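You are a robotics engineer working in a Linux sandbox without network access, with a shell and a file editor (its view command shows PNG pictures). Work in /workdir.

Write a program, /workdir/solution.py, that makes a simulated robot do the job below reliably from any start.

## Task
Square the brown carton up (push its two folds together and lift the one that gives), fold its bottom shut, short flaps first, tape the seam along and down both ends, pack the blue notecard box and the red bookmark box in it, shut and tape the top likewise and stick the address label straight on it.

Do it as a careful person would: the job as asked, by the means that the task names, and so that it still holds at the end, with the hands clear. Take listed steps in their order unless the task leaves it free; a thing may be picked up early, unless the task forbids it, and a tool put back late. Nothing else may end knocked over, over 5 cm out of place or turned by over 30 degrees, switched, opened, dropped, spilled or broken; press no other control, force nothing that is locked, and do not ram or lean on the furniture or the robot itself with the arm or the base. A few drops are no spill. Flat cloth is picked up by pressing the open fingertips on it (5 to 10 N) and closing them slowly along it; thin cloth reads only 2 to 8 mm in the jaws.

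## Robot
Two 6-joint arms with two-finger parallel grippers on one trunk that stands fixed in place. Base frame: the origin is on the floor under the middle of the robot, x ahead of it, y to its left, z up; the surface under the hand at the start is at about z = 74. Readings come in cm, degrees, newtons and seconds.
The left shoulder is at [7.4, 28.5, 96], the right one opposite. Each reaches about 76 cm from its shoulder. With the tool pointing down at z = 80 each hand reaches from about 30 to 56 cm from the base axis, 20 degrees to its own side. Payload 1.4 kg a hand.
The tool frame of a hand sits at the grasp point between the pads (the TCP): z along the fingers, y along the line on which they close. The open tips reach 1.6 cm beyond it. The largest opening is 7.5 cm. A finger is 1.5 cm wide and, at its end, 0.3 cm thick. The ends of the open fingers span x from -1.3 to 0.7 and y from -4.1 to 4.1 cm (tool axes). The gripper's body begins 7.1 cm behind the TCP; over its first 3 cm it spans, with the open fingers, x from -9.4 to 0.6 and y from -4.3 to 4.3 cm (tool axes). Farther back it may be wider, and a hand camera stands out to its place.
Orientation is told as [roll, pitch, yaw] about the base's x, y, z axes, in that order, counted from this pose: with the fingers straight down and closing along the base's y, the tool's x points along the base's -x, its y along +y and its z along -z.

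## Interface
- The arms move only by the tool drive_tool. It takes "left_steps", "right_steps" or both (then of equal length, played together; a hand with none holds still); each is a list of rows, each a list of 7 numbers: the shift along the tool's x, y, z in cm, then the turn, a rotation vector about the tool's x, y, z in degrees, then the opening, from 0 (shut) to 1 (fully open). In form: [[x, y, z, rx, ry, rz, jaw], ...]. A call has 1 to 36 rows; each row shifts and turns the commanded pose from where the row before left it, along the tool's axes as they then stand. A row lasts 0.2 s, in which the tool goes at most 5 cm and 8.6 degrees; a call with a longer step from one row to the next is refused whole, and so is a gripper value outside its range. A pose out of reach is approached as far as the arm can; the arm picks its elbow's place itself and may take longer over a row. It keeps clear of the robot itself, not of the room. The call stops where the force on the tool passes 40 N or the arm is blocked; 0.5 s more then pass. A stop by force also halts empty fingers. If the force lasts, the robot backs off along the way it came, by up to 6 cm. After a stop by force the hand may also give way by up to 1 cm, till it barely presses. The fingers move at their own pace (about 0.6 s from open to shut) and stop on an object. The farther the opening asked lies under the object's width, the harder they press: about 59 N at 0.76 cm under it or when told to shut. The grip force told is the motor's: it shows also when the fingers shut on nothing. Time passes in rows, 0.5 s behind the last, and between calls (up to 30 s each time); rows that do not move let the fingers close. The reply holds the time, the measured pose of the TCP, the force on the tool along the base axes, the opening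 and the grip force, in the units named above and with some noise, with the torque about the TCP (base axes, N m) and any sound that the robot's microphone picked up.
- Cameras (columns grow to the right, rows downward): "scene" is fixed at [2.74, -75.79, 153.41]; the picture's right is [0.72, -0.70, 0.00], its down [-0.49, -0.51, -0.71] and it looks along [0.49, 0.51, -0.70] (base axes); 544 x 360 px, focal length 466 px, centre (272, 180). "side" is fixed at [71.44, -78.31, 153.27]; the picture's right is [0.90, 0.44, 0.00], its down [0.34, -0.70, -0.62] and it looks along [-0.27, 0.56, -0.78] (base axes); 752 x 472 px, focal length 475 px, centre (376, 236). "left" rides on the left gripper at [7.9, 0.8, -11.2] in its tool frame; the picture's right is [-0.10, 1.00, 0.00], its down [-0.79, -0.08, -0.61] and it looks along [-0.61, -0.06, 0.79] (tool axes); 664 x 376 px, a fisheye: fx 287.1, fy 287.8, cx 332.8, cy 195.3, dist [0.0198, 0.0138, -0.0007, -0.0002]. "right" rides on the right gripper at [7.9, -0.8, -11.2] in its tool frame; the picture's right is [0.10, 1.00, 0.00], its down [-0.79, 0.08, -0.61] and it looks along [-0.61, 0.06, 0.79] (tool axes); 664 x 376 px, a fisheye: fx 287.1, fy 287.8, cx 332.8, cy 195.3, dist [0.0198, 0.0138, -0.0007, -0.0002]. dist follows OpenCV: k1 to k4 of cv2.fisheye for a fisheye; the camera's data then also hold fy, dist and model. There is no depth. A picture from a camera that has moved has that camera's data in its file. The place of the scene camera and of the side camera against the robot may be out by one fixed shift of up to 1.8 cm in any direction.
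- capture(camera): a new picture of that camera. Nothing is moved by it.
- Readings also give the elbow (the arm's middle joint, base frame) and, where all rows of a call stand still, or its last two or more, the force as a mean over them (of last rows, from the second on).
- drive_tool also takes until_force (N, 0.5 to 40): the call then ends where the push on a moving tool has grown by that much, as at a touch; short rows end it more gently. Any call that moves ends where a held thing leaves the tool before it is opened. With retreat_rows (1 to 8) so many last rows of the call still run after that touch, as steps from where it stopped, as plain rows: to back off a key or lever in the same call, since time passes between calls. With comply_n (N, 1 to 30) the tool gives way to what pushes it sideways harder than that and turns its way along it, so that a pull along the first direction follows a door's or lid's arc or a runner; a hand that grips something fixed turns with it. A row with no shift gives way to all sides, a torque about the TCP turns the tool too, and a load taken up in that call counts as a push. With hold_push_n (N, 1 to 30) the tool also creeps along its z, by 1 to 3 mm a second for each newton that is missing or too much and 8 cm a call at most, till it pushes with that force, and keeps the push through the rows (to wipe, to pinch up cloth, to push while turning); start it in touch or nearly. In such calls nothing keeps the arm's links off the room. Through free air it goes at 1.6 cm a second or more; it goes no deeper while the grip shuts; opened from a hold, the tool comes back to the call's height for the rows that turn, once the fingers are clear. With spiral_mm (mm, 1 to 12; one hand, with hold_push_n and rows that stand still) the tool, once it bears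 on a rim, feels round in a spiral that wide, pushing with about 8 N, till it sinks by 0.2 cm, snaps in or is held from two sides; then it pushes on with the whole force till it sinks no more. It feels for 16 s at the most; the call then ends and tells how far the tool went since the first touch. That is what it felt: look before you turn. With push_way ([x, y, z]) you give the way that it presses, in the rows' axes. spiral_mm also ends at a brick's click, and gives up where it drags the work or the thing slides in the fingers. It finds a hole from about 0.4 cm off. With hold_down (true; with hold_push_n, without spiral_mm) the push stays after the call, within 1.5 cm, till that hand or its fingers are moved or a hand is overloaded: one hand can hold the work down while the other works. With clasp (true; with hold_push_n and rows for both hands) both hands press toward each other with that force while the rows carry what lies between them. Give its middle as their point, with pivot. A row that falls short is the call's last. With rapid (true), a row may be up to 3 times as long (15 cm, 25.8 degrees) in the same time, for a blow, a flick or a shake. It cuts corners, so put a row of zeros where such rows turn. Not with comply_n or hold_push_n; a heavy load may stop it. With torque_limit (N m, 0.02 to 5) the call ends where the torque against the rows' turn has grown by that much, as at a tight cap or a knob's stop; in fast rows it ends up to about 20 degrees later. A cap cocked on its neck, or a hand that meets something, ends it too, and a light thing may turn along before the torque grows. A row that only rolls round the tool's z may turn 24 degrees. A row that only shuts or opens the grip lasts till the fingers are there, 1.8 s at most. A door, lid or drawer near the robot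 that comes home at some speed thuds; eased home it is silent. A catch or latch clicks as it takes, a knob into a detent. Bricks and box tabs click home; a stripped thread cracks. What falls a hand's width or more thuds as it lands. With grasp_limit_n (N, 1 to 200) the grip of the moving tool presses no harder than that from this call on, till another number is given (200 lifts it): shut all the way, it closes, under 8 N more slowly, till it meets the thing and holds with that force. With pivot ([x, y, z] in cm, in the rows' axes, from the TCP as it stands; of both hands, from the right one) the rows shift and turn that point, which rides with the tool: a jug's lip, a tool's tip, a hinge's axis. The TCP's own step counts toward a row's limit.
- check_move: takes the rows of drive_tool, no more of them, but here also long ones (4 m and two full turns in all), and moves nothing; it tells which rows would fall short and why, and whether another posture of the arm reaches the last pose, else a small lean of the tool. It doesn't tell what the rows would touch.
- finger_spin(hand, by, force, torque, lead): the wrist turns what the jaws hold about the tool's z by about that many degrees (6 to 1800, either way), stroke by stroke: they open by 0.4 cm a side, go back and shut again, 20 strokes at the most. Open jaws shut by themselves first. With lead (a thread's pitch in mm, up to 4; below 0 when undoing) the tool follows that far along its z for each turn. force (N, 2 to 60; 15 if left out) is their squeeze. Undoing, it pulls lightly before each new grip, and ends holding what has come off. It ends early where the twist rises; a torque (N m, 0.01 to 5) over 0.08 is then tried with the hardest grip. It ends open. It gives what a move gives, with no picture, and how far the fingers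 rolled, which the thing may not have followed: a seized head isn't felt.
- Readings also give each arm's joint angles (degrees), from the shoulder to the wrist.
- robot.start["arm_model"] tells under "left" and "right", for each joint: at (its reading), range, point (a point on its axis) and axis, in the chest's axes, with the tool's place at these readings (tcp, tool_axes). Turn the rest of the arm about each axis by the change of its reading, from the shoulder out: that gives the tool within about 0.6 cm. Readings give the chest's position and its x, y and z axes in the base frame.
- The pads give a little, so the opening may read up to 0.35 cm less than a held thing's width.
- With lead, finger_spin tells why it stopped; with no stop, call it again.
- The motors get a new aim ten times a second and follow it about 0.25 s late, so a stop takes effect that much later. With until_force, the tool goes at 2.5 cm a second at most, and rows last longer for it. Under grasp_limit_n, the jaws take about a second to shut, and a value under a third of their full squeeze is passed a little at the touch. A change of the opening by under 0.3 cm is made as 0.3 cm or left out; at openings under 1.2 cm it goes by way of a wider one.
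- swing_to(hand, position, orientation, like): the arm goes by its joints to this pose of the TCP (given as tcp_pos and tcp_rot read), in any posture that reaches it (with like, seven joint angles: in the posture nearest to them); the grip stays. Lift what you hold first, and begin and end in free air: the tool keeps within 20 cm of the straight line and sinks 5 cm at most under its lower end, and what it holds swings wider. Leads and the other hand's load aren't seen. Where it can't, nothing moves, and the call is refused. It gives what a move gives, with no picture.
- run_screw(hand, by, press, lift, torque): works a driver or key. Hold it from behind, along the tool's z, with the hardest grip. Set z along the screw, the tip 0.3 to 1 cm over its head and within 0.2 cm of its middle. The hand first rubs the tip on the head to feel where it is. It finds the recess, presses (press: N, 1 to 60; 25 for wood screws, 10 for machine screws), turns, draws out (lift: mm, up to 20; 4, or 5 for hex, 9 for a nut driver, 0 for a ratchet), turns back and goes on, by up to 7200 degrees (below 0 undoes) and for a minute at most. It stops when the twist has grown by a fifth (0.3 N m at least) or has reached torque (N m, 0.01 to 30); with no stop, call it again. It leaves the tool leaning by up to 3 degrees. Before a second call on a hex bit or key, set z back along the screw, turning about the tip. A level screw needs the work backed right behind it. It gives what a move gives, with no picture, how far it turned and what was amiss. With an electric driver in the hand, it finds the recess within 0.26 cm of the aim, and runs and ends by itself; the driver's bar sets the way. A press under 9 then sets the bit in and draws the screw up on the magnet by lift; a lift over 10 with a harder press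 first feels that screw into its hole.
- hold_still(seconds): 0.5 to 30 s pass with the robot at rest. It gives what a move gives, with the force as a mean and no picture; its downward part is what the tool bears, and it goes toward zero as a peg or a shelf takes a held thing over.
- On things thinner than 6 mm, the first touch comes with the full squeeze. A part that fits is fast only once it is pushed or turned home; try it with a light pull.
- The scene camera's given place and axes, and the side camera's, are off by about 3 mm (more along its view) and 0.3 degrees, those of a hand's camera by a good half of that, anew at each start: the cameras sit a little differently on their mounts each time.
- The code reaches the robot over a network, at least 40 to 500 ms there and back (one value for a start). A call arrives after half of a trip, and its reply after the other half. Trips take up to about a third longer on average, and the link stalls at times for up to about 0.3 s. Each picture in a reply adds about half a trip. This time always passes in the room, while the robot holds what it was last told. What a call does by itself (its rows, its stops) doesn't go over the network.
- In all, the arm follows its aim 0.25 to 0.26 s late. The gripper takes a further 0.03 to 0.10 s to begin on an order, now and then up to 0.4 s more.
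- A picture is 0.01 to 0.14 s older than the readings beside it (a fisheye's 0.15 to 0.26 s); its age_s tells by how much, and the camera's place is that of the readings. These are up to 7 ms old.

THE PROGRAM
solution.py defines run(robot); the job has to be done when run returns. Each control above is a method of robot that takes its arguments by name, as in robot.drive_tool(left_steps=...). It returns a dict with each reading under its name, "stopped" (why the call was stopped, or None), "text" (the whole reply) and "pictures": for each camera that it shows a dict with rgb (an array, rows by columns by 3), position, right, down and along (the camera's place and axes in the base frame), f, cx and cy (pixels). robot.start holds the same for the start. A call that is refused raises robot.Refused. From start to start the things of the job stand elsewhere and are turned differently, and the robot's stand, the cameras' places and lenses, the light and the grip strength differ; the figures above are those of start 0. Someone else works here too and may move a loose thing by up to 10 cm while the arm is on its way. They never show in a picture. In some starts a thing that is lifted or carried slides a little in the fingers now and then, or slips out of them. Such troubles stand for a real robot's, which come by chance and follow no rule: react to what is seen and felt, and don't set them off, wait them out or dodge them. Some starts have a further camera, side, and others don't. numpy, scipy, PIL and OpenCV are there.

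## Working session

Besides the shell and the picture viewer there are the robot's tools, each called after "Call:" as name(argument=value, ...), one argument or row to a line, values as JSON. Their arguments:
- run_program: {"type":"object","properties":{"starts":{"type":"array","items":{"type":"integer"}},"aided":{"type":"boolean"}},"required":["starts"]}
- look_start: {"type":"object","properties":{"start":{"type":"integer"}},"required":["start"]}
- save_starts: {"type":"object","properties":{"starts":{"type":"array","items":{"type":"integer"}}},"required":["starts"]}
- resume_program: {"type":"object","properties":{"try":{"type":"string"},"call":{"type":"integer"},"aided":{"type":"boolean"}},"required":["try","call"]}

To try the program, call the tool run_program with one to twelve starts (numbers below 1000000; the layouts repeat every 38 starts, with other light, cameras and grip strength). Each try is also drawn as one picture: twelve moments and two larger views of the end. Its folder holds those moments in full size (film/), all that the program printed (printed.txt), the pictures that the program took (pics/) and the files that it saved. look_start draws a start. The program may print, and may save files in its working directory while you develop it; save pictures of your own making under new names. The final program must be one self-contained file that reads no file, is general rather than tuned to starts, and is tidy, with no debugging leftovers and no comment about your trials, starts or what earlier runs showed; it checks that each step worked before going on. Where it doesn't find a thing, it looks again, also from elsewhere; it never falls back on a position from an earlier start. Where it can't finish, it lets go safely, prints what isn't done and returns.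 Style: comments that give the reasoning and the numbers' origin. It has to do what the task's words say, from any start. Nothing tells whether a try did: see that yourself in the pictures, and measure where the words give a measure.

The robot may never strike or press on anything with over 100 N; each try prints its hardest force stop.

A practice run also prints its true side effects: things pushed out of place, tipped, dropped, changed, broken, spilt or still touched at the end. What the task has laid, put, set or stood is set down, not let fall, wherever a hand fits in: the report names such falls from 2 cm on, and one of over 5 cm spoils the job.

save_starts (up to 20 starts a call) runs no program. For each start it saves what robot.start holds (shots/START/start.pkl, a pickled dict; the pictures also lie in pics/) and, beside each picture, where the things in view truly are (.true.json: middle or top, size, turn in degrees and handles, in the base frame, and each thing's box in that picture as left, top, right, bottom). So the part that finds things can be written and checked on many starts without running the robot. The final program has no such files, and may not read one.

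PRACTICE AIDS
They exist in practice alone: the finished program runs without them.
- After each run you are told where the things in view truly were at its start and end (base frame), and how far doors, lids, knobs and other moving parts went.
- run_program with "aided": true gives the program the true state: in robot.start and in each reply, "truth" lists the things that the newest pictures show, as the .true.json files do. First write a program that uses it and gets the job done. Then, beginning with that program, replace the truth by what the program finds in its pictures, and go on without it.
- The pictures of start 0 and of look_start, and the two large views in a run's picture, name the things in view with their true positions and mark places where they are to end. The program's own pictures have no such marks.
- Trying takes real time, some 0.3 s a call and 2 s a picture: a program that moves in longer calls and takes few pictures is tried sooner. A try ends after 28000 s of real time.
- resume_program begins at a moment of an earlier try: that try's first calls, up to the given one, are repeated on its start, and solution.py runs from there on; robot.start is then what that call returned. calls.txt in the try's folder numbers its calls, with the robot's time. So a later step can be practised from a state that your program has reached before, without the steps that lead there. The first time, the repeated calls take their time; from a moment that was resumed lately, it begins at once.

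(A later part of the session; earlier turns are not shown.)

```bash
cd /workdir && cat src/40_room.py src/90_job.py
```

```text
# ---------------------------------------------------------------- the workplace

def table_top(views):
    """The table as a box: only at its height do all pictures show the same mottling."""
    patterns, bare = vec([mottling(view) for view in views]).swapaxes(0, 1)
    squares = (patterns ** 2).sum(axis=0)
    shared, whole = (cv2.blur(a, (7, 7)) for a in (patterns.sum(axis=0) ** 2 - squares,
                                                   squares * (bare.sum(axis=0) - 1)))
    alike = shared > 0.6 * whole + 1e-4
    rows, columns = (np.flatnonzero(alike.sum(axis=k) > 12 * PER_CM) for k in (1, 0))
    low, high = PLAN[rows[0], columns[0]] - 10 * Z, PLAN[rows[-1], columns[-1]]
    return Box((low + high) / 2, np.eye(3), (high - low) / 2)


def leaflet_at(foot):
    """The sheet rises 26.5 cm over 19.3 cm; the wedge under it is taken to be full."""
    turn = turned(Z * wrap(foot.yaw, 180)) @ turned(Y * -54)
    sheet = brick("leaflet", None, (33, 43, 12))
    return replace(sheet, place=foot.place + turn @ vec(15.5, 0, -6), turn=turn)


def feeder_under(label):
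    """The label sticks out of its feeder towards the robot."""
    yaw = wrap(label.yaw + 90, 180)
    return FEEDER.slid((*(label.place + 3.5 * level(yaw))[:2], yaw))


def alike(first, second, cm, degrees):
    return (np.linalg.norm(first.place - second.place) < cm
            and np.linalg.norm(turn_of(first.turn @ second.turn.T)) < degrees)


def facing_as(thing, other):
    """The thing, turned end for end if it then lies more like the other."""
    return thing.slid((0, 0, 180 * (abs(wrap(thing.yaw - other.yaw)) > 90)))


def laid(thing, x, y, yaw):
    return thing.slid((x - thing.place[0], y - thing.place[1], yaw - thing.yaw))


# Places and ways are rated by the room that they leave. The balls and boxes that stand for the
# arms and things are a little larger than those, so anything above this will do.
NO_ROOM = -1


def least(rooms, floor=NO_ROOM):
    """A rating gives one room or yields several; those after the first below the floor are spared."""
    room = np.inf
    for one in [rooms] if np.isscalar(rooms) else rooms:
        room = min(room, one)
        if room <= floor:
            break
    return room


def roomiest(candidates, rate, ample=2.0):
    """The first candidate that leaves ample room, or else the one that leaves the most, and that room."""
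    best, most = None, -np.inf
    for candidate in candidates:
        room = least(rate(candidate), max(most, NO_ROOM))
        if room > most:
            best, most = candidate, room
        if room >= ample:
            break
    return best, most


def choose(what, candidates, rate, ample=2.0):
    best, room = roomiest(candidates, rate, ample)
    check(room > NO_ROOM, f"there is no room to {what}")
    return best


def best_place(thing, spots, rate, ample=2.0):
    """The thing at the nearest spot (x, y, yaw) with ample room, or else near the roomiest; and that room."""
    spots = sorted(map(vec, spots), key=lambda s: np.linalg.norm(wrap(s - (*thing.place[:2], thing.yaw)) * (1, 1, 0.25)))
    nudges = np.r_[np.zeros((1, 3)), np.diag((1, 1, 3)), -np.diag((1, 1, 3))]
    for _ in range(5):
        spot, room = roomiest(spots, lambda spot: rate(laid(thing, *spot)), ample)
        spots = spot + nudges
    return laid(thing, *spot), room


def choose_place(what, thing, spots, rate):
    place, room = best_place(thing, spots, rate)
    check(room > NO_ROOM, f"there is no room to {what}")
    return place


def check(condition, complaint):
    if not condition:
        raise Failed(complaint)


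def apart(first, second):
    """The gap between two boxes along the axis that parts them best; below 0 they overlap."""
    ways = np.c_[first.axes, second.axes].T
    reach = sum(np.abs(ways @ box.axes) @ box.half for box in (first, second))
    return (np.abs(ways @ (first.centre - second.centre)) - reach).max()


# Out of the other arm's way, with the hand high beside the trunk.
REST = vec(-50, -20, 125, 75, 0, 0)
# In the tool's frame: the middle of the part of the picture that the fingers leave free.
GAZE = unit((-0.25, 0, 0.97))


class Work:
    """The robot with all that it has found out about the table and the things on it."""

    def __init__(self, robot):
        self.robot = robot
        self.arms = Arms(robot)
        self.eyes = Eyes(robot, self.arms)
        self.table = None
        self.things = {}
        # Each thing's place when first taken; for each laden hand, the thing as it lay and the grip.
        self.homes, self.carried = {}, {}

    @property
    def carton(self):
        return self.things["carton"]

    @property
    def edge(self):
        return self.table.centre[0] - self.table.half[0]

    def note(self, thing):
        self.things[thing.name] = thing
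        return thing

    def unload(self, hand):
        self.carried.pop(hand, None)
        self.arms.load[hand] = Load()

    def supposing(self, thing):
        """The same workplace with the thing elsewhere, to plan ahead in."""
        supposed = copy(self)
        supposed.things = {**self.things, thing.name: thing}
        return supposed

    def boxes(self, *without):
        """What the arms keep clear of. A wall may stand behind the table and at its right end."""
        if self.table is None:
            # Until it has been seen: anything up to 9 cm tall on the table, 32 cm out of reach.
            return [on_table((60, 0), 0, (84, 240, 9)), on_table((85, 0), 0, (36, 240, 32))]
        walls = [Box(self.table.centre + way * (self.table.half + 22), np.eye(3), 200 - 180 * np.abs(way))
                 for way in (X, -Y)]
        things = [thing.box() for name, thing in self.things.items() if name not in without]
        return walls + things + [self.table] * ("table" not in without)

    def ease(self, *touched, loads=None, without=(), **ways):
        """The room that the ways leave; the fingers may meet the table and the things given."""
        boxes = self.boxes("table", *without, *(thing.name for thing in touched))
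        return self.arms.ease(boxes, [self.table, *(thing.box() for thing in touched)], loads, **ways)

    def gap_round(self, thing, *without):
        """The gap that the thing would keep from the others."""
        box = thing.box()
        return min(apart(box, other) for other in self.boxes("table", thing.name, *without))

    def passage(self, poses):
        """The room that a thing keeps on its way. A tight place at the start is no reason to stay there."""
        return min(map(self.gap_round, poses[1:])) + 1.5 + max(0, 1 - self.gap_round(poses[0]))

    def over_table(self, points):
        """How far the points lie inside the table's outline."""
        return (self.table.half - np.abs(vec(points) - self.table.centre))[..., :2].min()

    def travel(self, *without, **aims):
        """Bring the hands to their aims, one after the other, clearing the way where needed."""
        def gap(hand):
            return self.arms.clearance(hand, self.arms.joints(hand, aims[hand]), [], aims[hand].jaw)

        for hand in sorted(aims, key=gap, reverse=True):
            other = other_than(hand)
            arrived = other in aims and np.allclose(self.arms.aim[other].place, aims[other].place, atol=0.1)
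            if gap(hand) < 4 and not arrived and not self.arms.aim[other].force.any():
                self.rest(other)
            self.arms.travel(hand, aims[hand], self.boxes(*without))

    def rest(self, *hands):
        for hand in hands:
            posture = Posture(self.arms.mount[hand], REST * MIRROR[hand])
            self.arms.travel(hand, Aim(posture.place, posture.turn), self.boxes())

    def picture(self, *cameras):
        # A hand's picture is up to 0.26 s old, so the arms have to be at rest before it.
        self.arms.reply = self.robot.hold_still(seconds=0.5)
        return [self.eyes.take(camera) for camera in cameras]

    def outlooks(self, hand, point, distance, tilts):
        """Poses from which the hand's camera sees the point, those near the present one first."""
        camera, aims = self.eyes.seat[hand][0], []
        for towards, tilt, roll in product(range(-90, 91, 15), tilts, (0, -50, 50)):
            turn = pointing(towards + (-30 if hand == "left" else 30), tilt, roll) @ axes(GAZE, X).T
            aims.append(Aim(point - turn @ (distance * GAZE + camera), turn))
        now = self.arms.joints(hand)
        return sorted(aims, key=lambda aim: np.linalg.norm(self.arms.joints(hand, aim) - now))

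    def look_at(self, hand, point, distance, tilts=(20, 40), facing=Z):
        """Take a picture from where the hand's camera has a free view of a point on a face."""
        other = other_than(hand)
        twin, radii = self.arms.balls(other, self.arms.joints(other))

        def rate(aim):
            line = np.linspace(aim.place + aim.turn @ self.eyes.seat[hand][0], point, 8)[:6]
            free = (np.linalg.norm(line[:, None] - twin, axis=-1) - radii).min() - 3
            return min(free, self.arms.ease(self.boxes(), **{hand: aim, other: self.arms.aim[other]}))

        aims = [aim for aim in self.outlooks(hand, point, distance, tilts) if aim.turn @ GAZE @ facing < -0.4]
        aim, room = roomiest(aims, rate, ample=4)
        if room < 1:
            # The other cameras have to do.
            self.rest(hand)
            return []
        self.travel(**{hand: aim})
        return self.picture(hand)

    def sights(self, thing, views, radius=None):
        """The best few sights of the thing, where it is thought to be."""
        box = thing.box()
        # The label is seen against its feeder or the carton; all else may hide a thing or pass for it.
        behind = (FEEDER.name, "carton") if thing.name == LABEL.name else ()
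        others = [other for name, other in self.things.items() if name not in (thing.name, *behind)]
        sights = [Sight(view, box.centre, radius or np.linalg.norm(box.half) + 3, thing.material, self.table, others)
                  for view in views if (box.centre - view.place) @ view.turn[:, 2] > 0]
        parts = thing.parts()
        return sorted(sights, key=lambda s: -s.weight * np.abs(s.votes * s.cover(parts)).sum())[:5]

    def fit(self, thing, views, shape=None, spread=(1, 1, 5), share=0.15):
        """The thing as the pictures show it, or None if it is not about where it was thought."""
        thing = best_fit(self.sights(thing, views), shape or thing.slid, vec(spread))
        return thing if self.match(thing, views, share) > 0.4 else None

    def match(self, thing, views, share=0.15):
        """How well the pictures agree with the thing, provided that they show that share of it."""
        match, seen = agreement(self.sights(thing, views), thing.parts())
        return match if seen > share else 0

    def spot(self, thing, views):
        """Roughly where on the whole table the thing is."""
        others = [other for name, other in self.things.items() if name not in (thing.name, FEEDER.name)]
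        return search_plan(views, thing, self.table, others)

    def search(self, thing, views):
        return self.fit(self.spot(thing, views), views)

    def fallen_gun(self, views):
        """A gun that has been dropped may lie on either face, stand on its edge or lean on something."""
        flats = [self.spot(replace(GUN, turn=turned(X * over)), views) for over in (0, 180)]
        roll = self.spot(ANY_ROLL, views).place
        sights = [sight for place in (roll, flats[1].place) for sight in self.sights(replace(GUN, place=place), views, 24)]

        def score(gun):
            return sum(sight.score(gun.parts()) for sight in sights)

        guns = (replace(GUN, place=roll - turn @ ROLL, turn=turn) for turn in Rotation.random(1500, 0).as_matrix())
        guns = sorted((gun for gun in guns if gun.parts()[1][:, 2].min() > TABLE - 2), key=score)[-4:]
        # Lying on a face is by far the likeliest, so it wins unless another posture is clearly better.
        fits = [(best_fit(sights, gun.slid, vec(1.5, 1.5, 6)), 1.08) for gun in flats]
        fits += [(best_fit(sights, gun.tumbled, vec(1.5, 1.5, 1.5, 12, 12, 12)), 1) for gun in guns]
        gun = max(fits, key=lambda fit: score(fit[0]) * fit[1])[0]
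        return gun if self.match(gun, views) > 0.5 else None

    def sweep(self, postures=SURVEY):
        """Pictures of the whole table from both hands and the fixed cameras."""
        views = []
        for hand in HANDS:
            self.rest(other_than(hand))
            for q in postures * MIRROR[hand]:
                if self.table is None or self.arms.clearance(hand, q, self.boxes()) > 3:
                    posture = Posture(self.arms.mount[hand], q)
                    self.arms.travel(hand, Aim(posture.place, posture.turn, 0), self.boxes())
                    views += self.picture(hand)
        self.rest(hand)
        return views + self.picture(*self.eyes.fixed)

    def inspect(self, corner=2, flaps=(), otherwise=()):
        """Look at the carton and fit its place and turn, and within those spreads its corner and upper flaps.

        If it is not about where it was thought, it is looked for all over, also in the other postures.
        """
        views = [view for hand in HANDS for view in self.look_at(hand, self.carton.box().centre, 38)]
        views += self.picture(*self.eyes.fixed)

        def fitted(carton, spread):
            return best_fit(self.sights(carton, views), carton.bent, vec(spread, spread, 4, corner, *flaps))

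        def explained(carton):
            return sum(sight.score(carton.parts()) for sight in self.sights(carton, views, 26))

        postures = (self.carton, *otherwise)
        best = max((fitted(posture, 1.5) for posture in postures), key=explained)
        if self.match(best, views) < 0.9:
            # Its two ends look alike, so it is taken to have turned by the smaller angle.
            spotted = (facing_as(self.spot(posture, views), posture) for posture in postures)
            best = max(best, *(fitted(rough, 2.5) for rough in spotted), key=explained)
        check(self.match(best, views) > 0.7, "the carton is not as it should be")
        return self.note(best)

    def find(self, thing, views):
        """The thing where it now is: near its known place, else anywhere in these or new pictures."""
        found = self.fit(thing, views)
        if not found or self.match(found, views) < 0.75:
            if thing.name == GUN.name:
                return self.find_gun(views)
            found = max(filter(None, (found, self.search(thing, views))), default=None,
                        key=lambda one: self.match(one, views))
        found = found or self.search(thing, self.sweep())
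        check(found, f"the {thing.name} is not to be seen")
        # End for end a plain box is the same.
        return self.note(facing_as(found, thing))

    def find_gun(self, views):
        """A few pictures do for a gun that is as expected or plainly lies flat; else it takes a look from all round."""
        gun, known = self.fallen_gun(views), self.things[GUN.name]
        if not (gun and (alike(gun, known, 1.5, 8) or gun.turn[2, 2] > 0.999 and self.match(gun, views) > 0.75)):
            self.note(gun or known)
            gun = self.fallen_gun(views + self.sweep())
        check(gun, "the tape gun is not to be seen")
        return self.note(gun)

    def look_for(self, hand, name):
        """Find a thing that has been dropped."""
        self.rest(hand)
        views = self.picture(*self.eyes.fixed) + self.look_at(hand, self.things[name].place, 45)
        return self.find_gun(views) if name == GUN.name else self.find(self.things[name], views)


def survey(work):
    """Calibrate the arms and cameras, and find the table and all things on it."""
    views = work.sweep()
    matches, error = calibrate(work.eyes, views)
    # A good fit has over a thousand matches that agree to about 0.03 of a pixel's angle times 100.
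    check(matches > 300 and error < 0.1, "the arms could not be calibrated on the table's pattern")
    for hand in HANDS:
        work.arms.aim[hand] = work.arms.measured(hand)
    work.table = table_top(views)
    work.things = {}
    foot = work.search(LEAFLET_FOOT, views)
    if foot:
        work.note(leaflet_at(foot))
    for thing in (GUN, *GOODS, LABEL, lying_carton((0, 0), 0, FLAT)):
        found = work.search(thing, views) or work.search(thing, work.sweep())
        check(found, f"the {thing.name} is not to be seen")
        work.note(found)
    work.note(feeder_under(work.things[LABEL.name]))
    # End for end the flat carton has the same outline but for the slits between its flaps.
    sights = work.sights(work.carton, views)
    work.note(max((best_fit(sights, work.carton.slid((0, 0, turn)).slid, vec(0.5, 0.5, 2)) for turn in (0, 180)),
                  key=lambda carton: sum(sight.score(carton.parts()) for sight in sights)))


# ---------------------------------------------------------------- the job

def free_hands(work):
    """After a mishap: put back what a hand still carries, let go of all else, and draw the hands back."""
    arms = work.arms
    for hand in HANDS:
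        now, (thing, grip) = arms.measured(hand), work.carried.get(hand, (None, None))
        if thing and abs(arms.width(hand) - grip.width) < 0.7:
            now.jaw = 0
        else:
            if thing:
                fallen = grip.held(thing, now)
                work.note(laid(thing, *fallen.place[:2], fallen.yaw))
            work.unload(hand)
            now.jaw = min(1, now.jaw + 0.2) if arms.width(hand) > 0.1 else 0
            arms.move(options={"grasp_limit_n": 200}, **{hand: now})
        ways = (now.backed(back).shifted(up * Z) for back, up in ((5, 3), (0, 7), (5, 0), (2, 1), (0, 0)))
        arms.move(step=1.5, **{hand: next((aim for aim in ways if slack(arms.joints(hand, aim)) > 1), now)})
    for hand in sorted(HANDS, key=work.carried.__contains__):
        if hand in work.carried:
            thing, grip = work.carried[hand]
            work.travel(thing.name, **{hand: grip.aim(thing).shifted(5 * Z)})
            put(work, hand, thing, seated(work, hand, thing, grip))
        work.rest(hand)


def recover(work):
    """Free the hands, and look for what they had carried."""
    carried = [(hand, thing.name) for hand, (thing, _) in work.carried.items()]
    free_hands(work)
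    for hand, name in carried:
        # The gun is four times as heavy as the carton and may have knocked it aside.
        if name == GUN.name:
            work.inspect()
        work.look_for(hand, name)


def persist(work, step, *arguments, tries=5):
    """Each step goes by where things were last seen, so after a mishap it is simply taken again."""
    for done in range(tries):
        try:
            if done:
                recover(work)
            return step(work, *arguments)
        except Failed as failure:
            if done == tries - 1:
                raise
            print(f"Trying again: {failure}")


def square(work):
    for push in (17, 24):
        bring_flat(work)
        square_up(work, push)
        if work.inspect(corner=12, otherwise=[opened(work.carton, FLAT)]).corner > 65:
            return
    raise Failed("the carton does not stay open")


def closing_place(work, also, on_flaps):
    """A place for the standing carton at which it can be folded and taped."""
    def rate(carton):
        shut, gun = replace(carton, upper=SHUT), {"right": TAPING.load(GUN)}
        yield 2 * work.over_table(carton.box().corners()) + 2
        yield work.gap_round(carton, GUN.name)
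        yield work.ease(shut, without=[GUN.name], loads=gun, right=rolling(carton, TAPING, TAPE_RUN))
        yield work.ease(shut, right=on_both_shorts(carton)) + 1
        yield from (short_style(work, hand, carton, carton)[1] for hand in HANDS)
        yield from (long_style(work, carton, hand)[1] + 0.5 * (hand == "right") for hand in HANDS)
        yield hold_for(work, carton)[1] - 0.7
        yield clasp_style(work, "left", [shut])[1] + 1.5 + 0.5 * (not on_flaps)
        yield from also(carton)

    spots = product(work.edge + np.arange(9, 30, 2), range(-26, -3, 2), (130, 124, 135))
    return choose_place("close the carton", standing_carton((41 if on_flaps else 44, -17), 130, on_flaps), spots, rate)


def erect(work, place_for):
    lying = work.carton
    try:
        stand_up(work, place_for)
    except Failed as failure:
        print(f"Looking again: {failure}")
        free_hands(work)
    check(work.inspect(corner=12, otherwise=[lying]).turn[2, 2] > 0.9, "the carton does not stand")


def close_shorts(work, on_flaps):
    found = work.carton
    goal = found if on_flaps else closing_place(work, lambda place: [work.passage(sliding(found, place))], False)
    try:
        fold_shorts(work, goal)
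    except Failed as failure:
        print(f"Looking again: {failure}")
        free_hands(work)
    # From above, a flap inside the carton shows its angle only to some 20 degrees.
    felt, seen = work.carton.upper, work.inspect(corner=8, flaps=(8, 8, 3, 3)).upper
    upper = np.where(np.abs(seen - felt) < (35, 35, 0, 0), felt, seen)
    check(work.note(replace(work.carton, upper=upper)).upper[:2].min() > 65, "the short flaps have not gone in")


def close_longs(work):
    fold_longs(work)
    check(work.inspect(flaps=(2, 2, 6, 6)).upper[2:].min() > 25, "a long flap has sprung back")


def tape(work):
    for strips in range(4):
        ready_gun(work)
        if work.carton.upper[NEAR] > 80:
            ajar = replace(work.carton, upper=AJAR)
            if work.inspect(otherwise=[ajar]).upper[NEAR] > 80 and max(gaps_in_tape(work)) < 0.2:
                return
        check(strips < 3, "the tape does not stick")
        tape_seam(work)


STEPS = (("finding the things", survey),
         ("moving the tape gun aside", clear_gun),
         ("making room", clear_goods),
         ("squaring the carton up", square),
         ("standing it bottom up", erect, partial(closing_place, on_flaps=True)),
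         ("folding the bottom's short flaps", close_shorts, True),
         ("folding the bottom's long flaps", close_longs),
         ("taping the bottom", tape),
         ("tipping the carton over", lay_down),
         ("standing it upright", erect, packing_place),
         *((f"packing the {good.name}", pack, good) for good in GOODS),
         ("folding the top's short flaps", close_shorts, False),
         ("folding the top's long flaps", close_longs),
         ("taping the top", tape),
         ("sticking the label on", stick_label),
         ("putting the tape gun back", return_gun),
         ("checking the label", check_label))


def run(robot):
    work = Work(robot)
    for done, (_, step, *arguments) in enumerate(STEPS):
        try:
            persist(work, step, *arguments)
        except (Failed, robot.Refused) as failure:
            print(f"Stopped, as {failure}. Not done: {', '.join(what for what, *_ in STEPS[done:])}.")
            break
    free_hands(work)
```

```bash
cd /workdir && cat src/30_shapes.py; cat dev/plan.py | head -80
```

```text
# ---------------------------------------------------------------- shapes in pictures

def above(value, edge, soft=0.04):
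    return np.clip((value - edge) / (2 * soft) + 0.5, 0, 1)


def colour_classes(colours, view):
    """How well each pixel fits each material, from 0 to 1.

    The table is neutral grey, so its colour in the same picture takes out the lamp and the camera.
    The edges lie midway between the materials' log colour ratios.
    """
    tint, light = tint_and_light(colours)
    tint, light = tint - view.table_tint, light - view.table_light
    redder, yellower = tint[..., 0] - tint[..., 1], tint[..., 1] - tint[..., 2]
    red = above(redder, 0.25, 0.08) * above(0.55 * redder, yellower)
    card = above(yellower, 0.15) * above(yellower, 0.9 * redder)
    roll = above(yellower, 0.45, 0.1)
    blue = above(-redder - yellower, 0.2, 0.06)
    white = above(light, 0.45, 0.1) * above(0.14, np.abs(yellower)) * above(0.3, np.abs(redder))
    # Glare turns any material white, and the small boxes have white in their print.
    return {"card": np.maximum(card, 0.5 * white), "gun": np.max([red, roll, 0.65 * white], axis=0), "white": white,
            "blue": np.maximum(blue, 0.75 * white), "red": np.maximum(red, 0.75 * white), "pure red": red}


def silhouette(size, pixels, parts):
    """A mask of the convex parts, whose corners fall on those pixels."""
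    mask, pixels, first = np.zeros(size, np.uint8), (16 * pixels).astype(np.int32), 0
    for part in parts:
        corners, first = pixels[first:first + len(part)], first + len(part)
        if len(part) > 4:
            cv2.fillConvexPoly(mask, cv2.convexHull(corners), 1, cv2.LINE_8, 4)
        elif cv2.contourArea(corners, oriented=True) < 0:
            # Four corners stand for a plate of bare metal, which from its outer side hides the rest.
            cv2.fillConvexPoly(mask, corners, 0, cv2.LINE_8, 4)
    return mask


class Sight:
    """What one picture says about a thing: a cut-out around it, each pixel for it or against it."""

    def __init__(self, view, centre, radius, material, table, others=()):
        ray = centre - view.place
        far = np.linalg.norm(ray)
        slope = min(1.4, radius / np.sqrt(max(far ** 2 - radius ** 2, 1)))
        self.place, self.turn = view.place, axes(ray, view.turn[:, 0] + 1e-3)
        self.focal = min(1.3 * view.focal[0], 130 / slope)
        self.half = int(self.focal * slope)
        steps = np.arange(-self.half, self.half + 1) / self.focal
        self.rays = np.stack(np.broadcast_arrays(steps, steps[:, None], 1), axis=-1) @ self.turn.T
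        self.colours, free = view.sample(self.place + self.rays)
        for other in others:
            free &= self.cover(other.parts()) == 0
        classes = colour_classes(self.colours, view)
        votes = 2 * classes[material] - 1
        # Beyond the table the room may have any dull colour, so there only pure red proves a match.
        behind = self.place + self.rays * (TABLE - self.place[2]) / np.minimum(self.rays[..., 2:], -1e-3)
        votes = np.where((table.distance(behind) < 0.1) | (classes["pure red"] > 0.9), votes, np.minimum(votes, 0))
        self.votes = (votes * free).astype(np.float32)
        # A pixel's area at the thing, with the sharper picture counting for more.
        self.weight = far / self.focal

    def cover(self, parts):
        p = (np.concatenate(parts) - self.place) @ self.turn
        return silhouette(self.rays.shape[:2], self.half + self.focal * p[:, :2] / np.maximum(p[:, 2:], 1), parts)

    def score(self, parts):
        return self.weight * float(np.vdot(self.votes, self.cover(parts)))


def agreement(sights, parts):
    """From -1 to 1, how far the pixels inside the outline show the thing, and the share seen at all."""
    masks = [sight.cover(parts) for sight in sights]
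    seen = sum(s.weight * np.abs(s.votes[m > 0]).sum() for s, m in zip(sights, masks))
    whole = sum(s.weight * m.sum() for s, m in zip(sights, masks))
    return sum(sight.score(parts) for sight in sights) / (seen + 1), seen / (whole + 1)


def best_fit(sights, shape, spread):
    """The changes to a shape, expected to be about as large as spread, that suit the pictures best.

    An evolution strategy: try a cloud of changes, then move and reshape the cloud towards the best.
    """
    random, size = np.random.default_rng(0), len(spread)
    middle, cloud = np.zeros(size), np.eye(size)
    for _ in range(14 + 2 * size):
        tries = random.multivariate_normal(middle, cloud, 16 + 4 * size)
        scores = []
        for one in tries:
            parts = shape(one * spread).parts()
            scores.append(sum(sight.score(parts) for sight in sights) - 0.5 * one @ one)
        best = tries[np.argsort(scores)[-4 - size:]] - middle
        middle, cloud = middle + best.mean(axis=0), 0.4 * cloud + 0.6 * best.T @ best / len(best)
    return shape(middle * spread)


def block(x, y, z):
    """The corners of a block between those limits."""
    return vec([(a, b, c) for a in x for b in y for c in z])


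def drum(x, y, z, radius):
    return vec([(x + radius * cos(a), y + radius * sin(a), c) for a in range(0, 360, 20) for c in z])


@dataclass
class Thing:
    """A rigid thing: its outline as convex parts, and the box around it, in its own frame."""
    name: str
    material: str
    size: np.ndarray
    outline: list
    place: np.ndarray = field(default_factory=lambda: np.zeros(3))
    turn: np.ndarray = field(default_factory=lambda: np.eye(3))

    def parts(self):
        return [self.place + part @ self.turn.T for part in self.outline]

    def box(self):
        return Box(self.place, self.turn, self.size / 2)

    def slid(self, change):
        return replace(self, place=self.place + (*change[:2], 0), turn=turned(Z * change[2]) @ self.turn)

    def tumbled(self, change):
        return replace(self, place=self.place + change[:3], turn=turned(change[3:]) @ self.turn)

    @property
    def yaw(self):
        return heading(self.turn[:, 0])


def brick(name, material, size, height=None):
    size = vec(size)
    return Thing(name, material, size, [block(*np.outer(size, (-0.5, 0.5)))],
                 Z * (TABLE + (height or size[2] / 2)))


def plan_votes(views, material, height, table):
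    """On a 1 cm grid at that height: how far the pictures agree that the material is there."""
    grid = PLAN[::PER_CM, ::PER_CM] * (1, 1, 0) + Z * height
    total, count = np.zeros(grid.shape[:2]), np.zeros(grid.shape[:2])
    for view in views:
        colours, free = view.sample(grid)
        rays = grid - view.place
        weight = free * np.maximum(-rays[..., 2] / np.linalg.norm(rays, axis=-1) - 0.3, 0)
        total += weight * (2 * colour_classes(colours, view)[material] - 1)
        count += weight
    votes = (total / (count + 0.05)).astype(np.float32)
    return grid, np.where(table.distance(PLAN[::PER_CM, ::PER_CM]) < 0.1, votes, np.minimum(votes, 0))


def search_plan(views, thing, table, others=()):
    """The place and turn, to about 1 cm and 5 degrees, at which the thing's plan fits best."""
    grid, votes = plan_votes(views, thing.material, thing.place[2], table)
    for parts in (other.parts() for other in others):
        votes[silhouette(votes.shape, np.concatenate(parts)[:, 1::-1] - grid[0, 0, 1::-1], parts) > 0] = -0.5
    half = int(np.linalg.norm((np.concatenate(thing.parts()) - thing.place)[:, :2], axis=1).max()) + 3
    best = (-np.inf, None)
    for yaw in range(0, 360, 6):
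        parts = thing.slid((0, 0, yaw)).parts()
        inside = silhouette((2 * half + 1,) * 2, (np.concatenate(parts) - thing.place)[:, 1::-1] + half, parts)
        # The rim around it must not be of the same colour, or any larger patch would do.
        rim = cv2.dilate(inside, np.ones((5, 5), np.uint8)) - inside
        fit = cv2.filter2D(votes, -1, inside / inside.sum() - 0.5 * rim / rim.sum(),
                           borderType=cv2.BORDER_CONSTANT)
        at = np.unravel_index(fit.argmax(), fit.shape)
        if fit[at] > best[0]:
            best = (fit[at], thing.slid((*(grid[at] - thing.place)[:2], yaw)))
    return best[1]


# ---------------------------------------------------------------- the things of the job

# Sizes are those of the things themselves. The carton: between the middles of its walls.
LENGTH, WIDTH, HEIGHT, CARD = 21.0, 14.4, 9.6, 0.35
# Per wall (two short, two long): its flaps' creases from mid-height, their length and width.
CREASE, FLAP, FLAP_WIDTH = vec(4.4, 4.4, 4.8, 4.8), vec(7.2, 7.2, 7.4, 7.4), vec(13.4, 13.4, 20.4, 20.4)


@dataclass
class Carton:
    """The axes run along the long walls, across them, and through the tube to its upper end.

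    Walls and flaps are counted: short at +x, short at -x, long at +y, long at -y.
    A flap is at 0 degrees in line with its wall and at 90 when shut.
    """
    place: np.ndarray
    turn: np.ndarray
    corner: float = 90.0
    upper: np.ndarray = field(default_factory=lambda: np.zeros(4))
    lower: np.ndarray = field(default_factory=lambda: np.zeros(4))
    name = "carton"
    material = "card"

    def walls(self):
        """Each wall's middle, the direction along it and its inward normal."""
        d, n, _ = self.turn.T
        short, out = n * sin(self.corner) - d * cos(self.corner), d * sin(self.corner) + n * cos(self.corner)
        middles = self.place + vec(d * LENGTH, -d * LENGTH, short * WIDTH, -short * WIDTH) / 2
        return middles, vec(short, short, d, d), vec(-out, out, -n, n)

    def parts(self):
        middles, along, inward = self.walls()
        u = self.turn[:, 2]
        plates = [(middles, along * vec(WIDTH, WIDTH, LENGTH, LENGTH)[:, None], CREASE[:, None] * 2 * u, inward)]
        for end, angles in ((u, self.upper[:, None]), (-u, self.lower[:, None])):
            reach = (end * cos(angles) + inward * sin(angles)) * FLAP[:, None]
            plates.append((middles + CREASE[:, None] * end + reach / 2, along * FLAP_WIDTH[:, None], reach,
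                           inward * cos(angles) - end * sin(angles)))
        signs = block((-0.5, 0.5), (-0.5, 0.5), (-CARD / 2, CARD / 2))
        return [part for centres, *edges in plates for part in centres[:, None] + signs @ np.stack(edges, axis=1)]

    def hinge(self, k):
        """The middle of an upper flap's crease, and the way in which it folds."""
        middles, _, inward = self.walls()
        return middles[k] + CREASE[k] * self.turn[:, 2], inward[k]

    def box(self):
        return self.bounds

    @cached_property
    def bounds(self):
        corners = (np.concatenate(self.parts()) - self.place) @ self.turn
        low, high = corners.min(axis=0), corners.max(axis=0)
        return Box(self.place + self.turn @ (low + high) / 2, self.turn, (high - low) / 2)

    def slid(self, change):
        return replace(self, place=self.place + (*change[:2], 0), turn=turned(Z * change[2]) @ self.turn)

    def bent(self, change):
        """Slid, with its corner angle changed, and the upper flaps if the change goes on."""
        corner = self.corner + change[3]
        rise = self.turn[2, 1] * WIDTH / 2 * (sin(corner) - sin(self.corner))
        return replace(self, place=self.place + rise * Z, corner=corner,
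                       upper=self.upper + (change[4:] if len(change) > 4 else 0)).slid(change)

    @property
    def yaw(self):
        return heading(self.turn[:, 0])


def lying_carton(place, yaw, corner):
    """The tube on one of its long walls."""
    d = level(yaw)
    return Carton(vec(*place[:2], TABLE + CARD / 2 + WIDTH / 2 * sin(corner)), np.c_[d, Z, cross(d, Z)], corner)


def standing_carton(place, yaw, on_flaps):
    """The tube on end: on its open flaps, or on its shut bottom."""
    if on_flaps:
        return Carton(vec(*place[:2], TABLE + CREASE[2] + FLAP[2]), turned(Z * yaw))
    return Carton(vec(*place[:2], TABLE + CREASE[2] + CARD / 2), turned(Z * yaw), lower=SHUT)


SHUT = np.full(4, 90.0)
# Two layers of card with a little air between them.
FLAT = 3.5
GOODS = (brick("blue notecard box", "blue", (5.4, 9.6, 3.2)), brick("red bookmark box", "red", (4.6, 12, 2.6)))
LABEL = brick("label", "white", (6.4, 9.6, 0.02), height=7.5)
FEEDER = brick("label feeder", None, (12, 11.8, 7.5))
# The leaflet leans back on a stand; its white lower margin is what is looked for.
LEAFLET_FOOT = brick("leaflet", "white", (1.5, 42, 1.5))
ROLL = vec(3.75, 0.85, 0)
GUN = Thing("tape gun", "gun", vec(30.7, 12.5, 5.8),
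            [drum(*ROLL[:2], (-2.35, 2.45), 5.4), block((-15.25, -3), (-2.8, -0.6), (-1.75, 1.75)),
             vec((-4, 2.7, -2.8), (7.5, 2.7, -2.8), (12, -3.7, -2.8), (-4, -3, -2.8))], Z * (TABLE + 2.9))
# What the roll looks like from above, however the gun lies: at least this patch.
ANY_ROLL = Thing(GUN.name, "gun", vec(9, 9, 2), [drum(0, 0, (-1, 1), 4.5)], Z * (TABLE + 4.3))
"""top views of layouts / Work states"""
import sys; sys.path.insert(0,'/workdir/dev')
from data import *
def layout(n):
    L=pickle.load(open('/workdir/dev/layouts.pkl','rb'))[n]; w=Work.__new__(Work); w.arms=Arms(Fake(n)); w.things={}; w.homes={}; w.carried={}
    lo,hi=np.array((L['edge'],-78,64.)),np.array((95.7,max(L['gun'][1]+94,L['blue'][1]+8,L['red'][1]+8),74)); w.table=Box((lo+hi)/2,np.eye(3),(hi-lo)/2)
    w.note(leaflet_at(laid(LEAFLET_FOOT,*L['leaf'])))
    for t,k in((GUN,'gun'),(GOODS[0],'blue'),(GOODS[1],'red'),(LABEL,'label')): w.note(laid(t,*L[k]))
    w.note(feeder_under(w.things['label'])); w.note(lying_carton(L['carton'][:2],L['carton'][2],FLAT)); return w
H=dict(vars(__import__('core'))); exec(open('/workdir/dev/harness.py').read(),H); why=H['why']
def last(n):
    w=Work.__new__(Work); w.arms=Arms(Fake(0)); w.eyes=Eyes.__new__(Eyes)
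    for o,d in zip((w,w.arms,w.eyes),H['thaw'](pickle.load(open(f'/tmp/mock/last{n}.pkl','rb')))): o.__dict__.update(d)
    return w
def draw(w,title='',k=2.6,extra=()):
    im=np.full((int(85*k),int(125*k),3),255,'u1'); px=lambda p:np.int32(np.c_[(45-p[:,1])*k,(95-p[:,0])*k])
    cv2.fillConvexPoly(im,cv2.convexHull(px(w.table.corners())),(215,215,215))
    for y in range(-70,50,10): cv2.line(im,*map(tuple,px(vec([(0,y),(99,y)])).tolist()),(190,190,190) if y else (120,120,120))
    for x in range(20,90,10): cv2.line(im,*map(tuple,px(vec([(x,-99),(x,99)])).tolist()),(190,190,190) if x!=50 else (120,120,120))
    C={'carton':(60,130,190),'tape gun':(0,0,150),'blue notecard box':(255,0,0),'red bookmark box':(0,0,255),'label':(255,255,255)}
    for n,t in sorted(w.things.items(),key=lambda a:a[0]=='label'):
        for p in t.parts(): cv2.fillConvexPoly(im,cv2.convexHull(px(p)),C.get(n,(90,90,90)))
    for t in extra: cv2.polylines(im,[cv2.convexHull(px(t.box().corners()))],1,(0,160,0))
    cv2.putText(im,str(title),(3,16),0,.55,(0,0,0),2); return im
def sheet(ims,c=4):
    ims=list(ims); ims+=[ims[0]*0]*(-len(ims)%c); cv2.imwrite('/workdir/v/a.png',np.vstack([np.hstack(ims[i:i+c]) for i in range(0,len(ims),c)]))
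if __name__=='__main__': sheet(draw(layout(int(n)),n) for n in sys.argv[1:])
```

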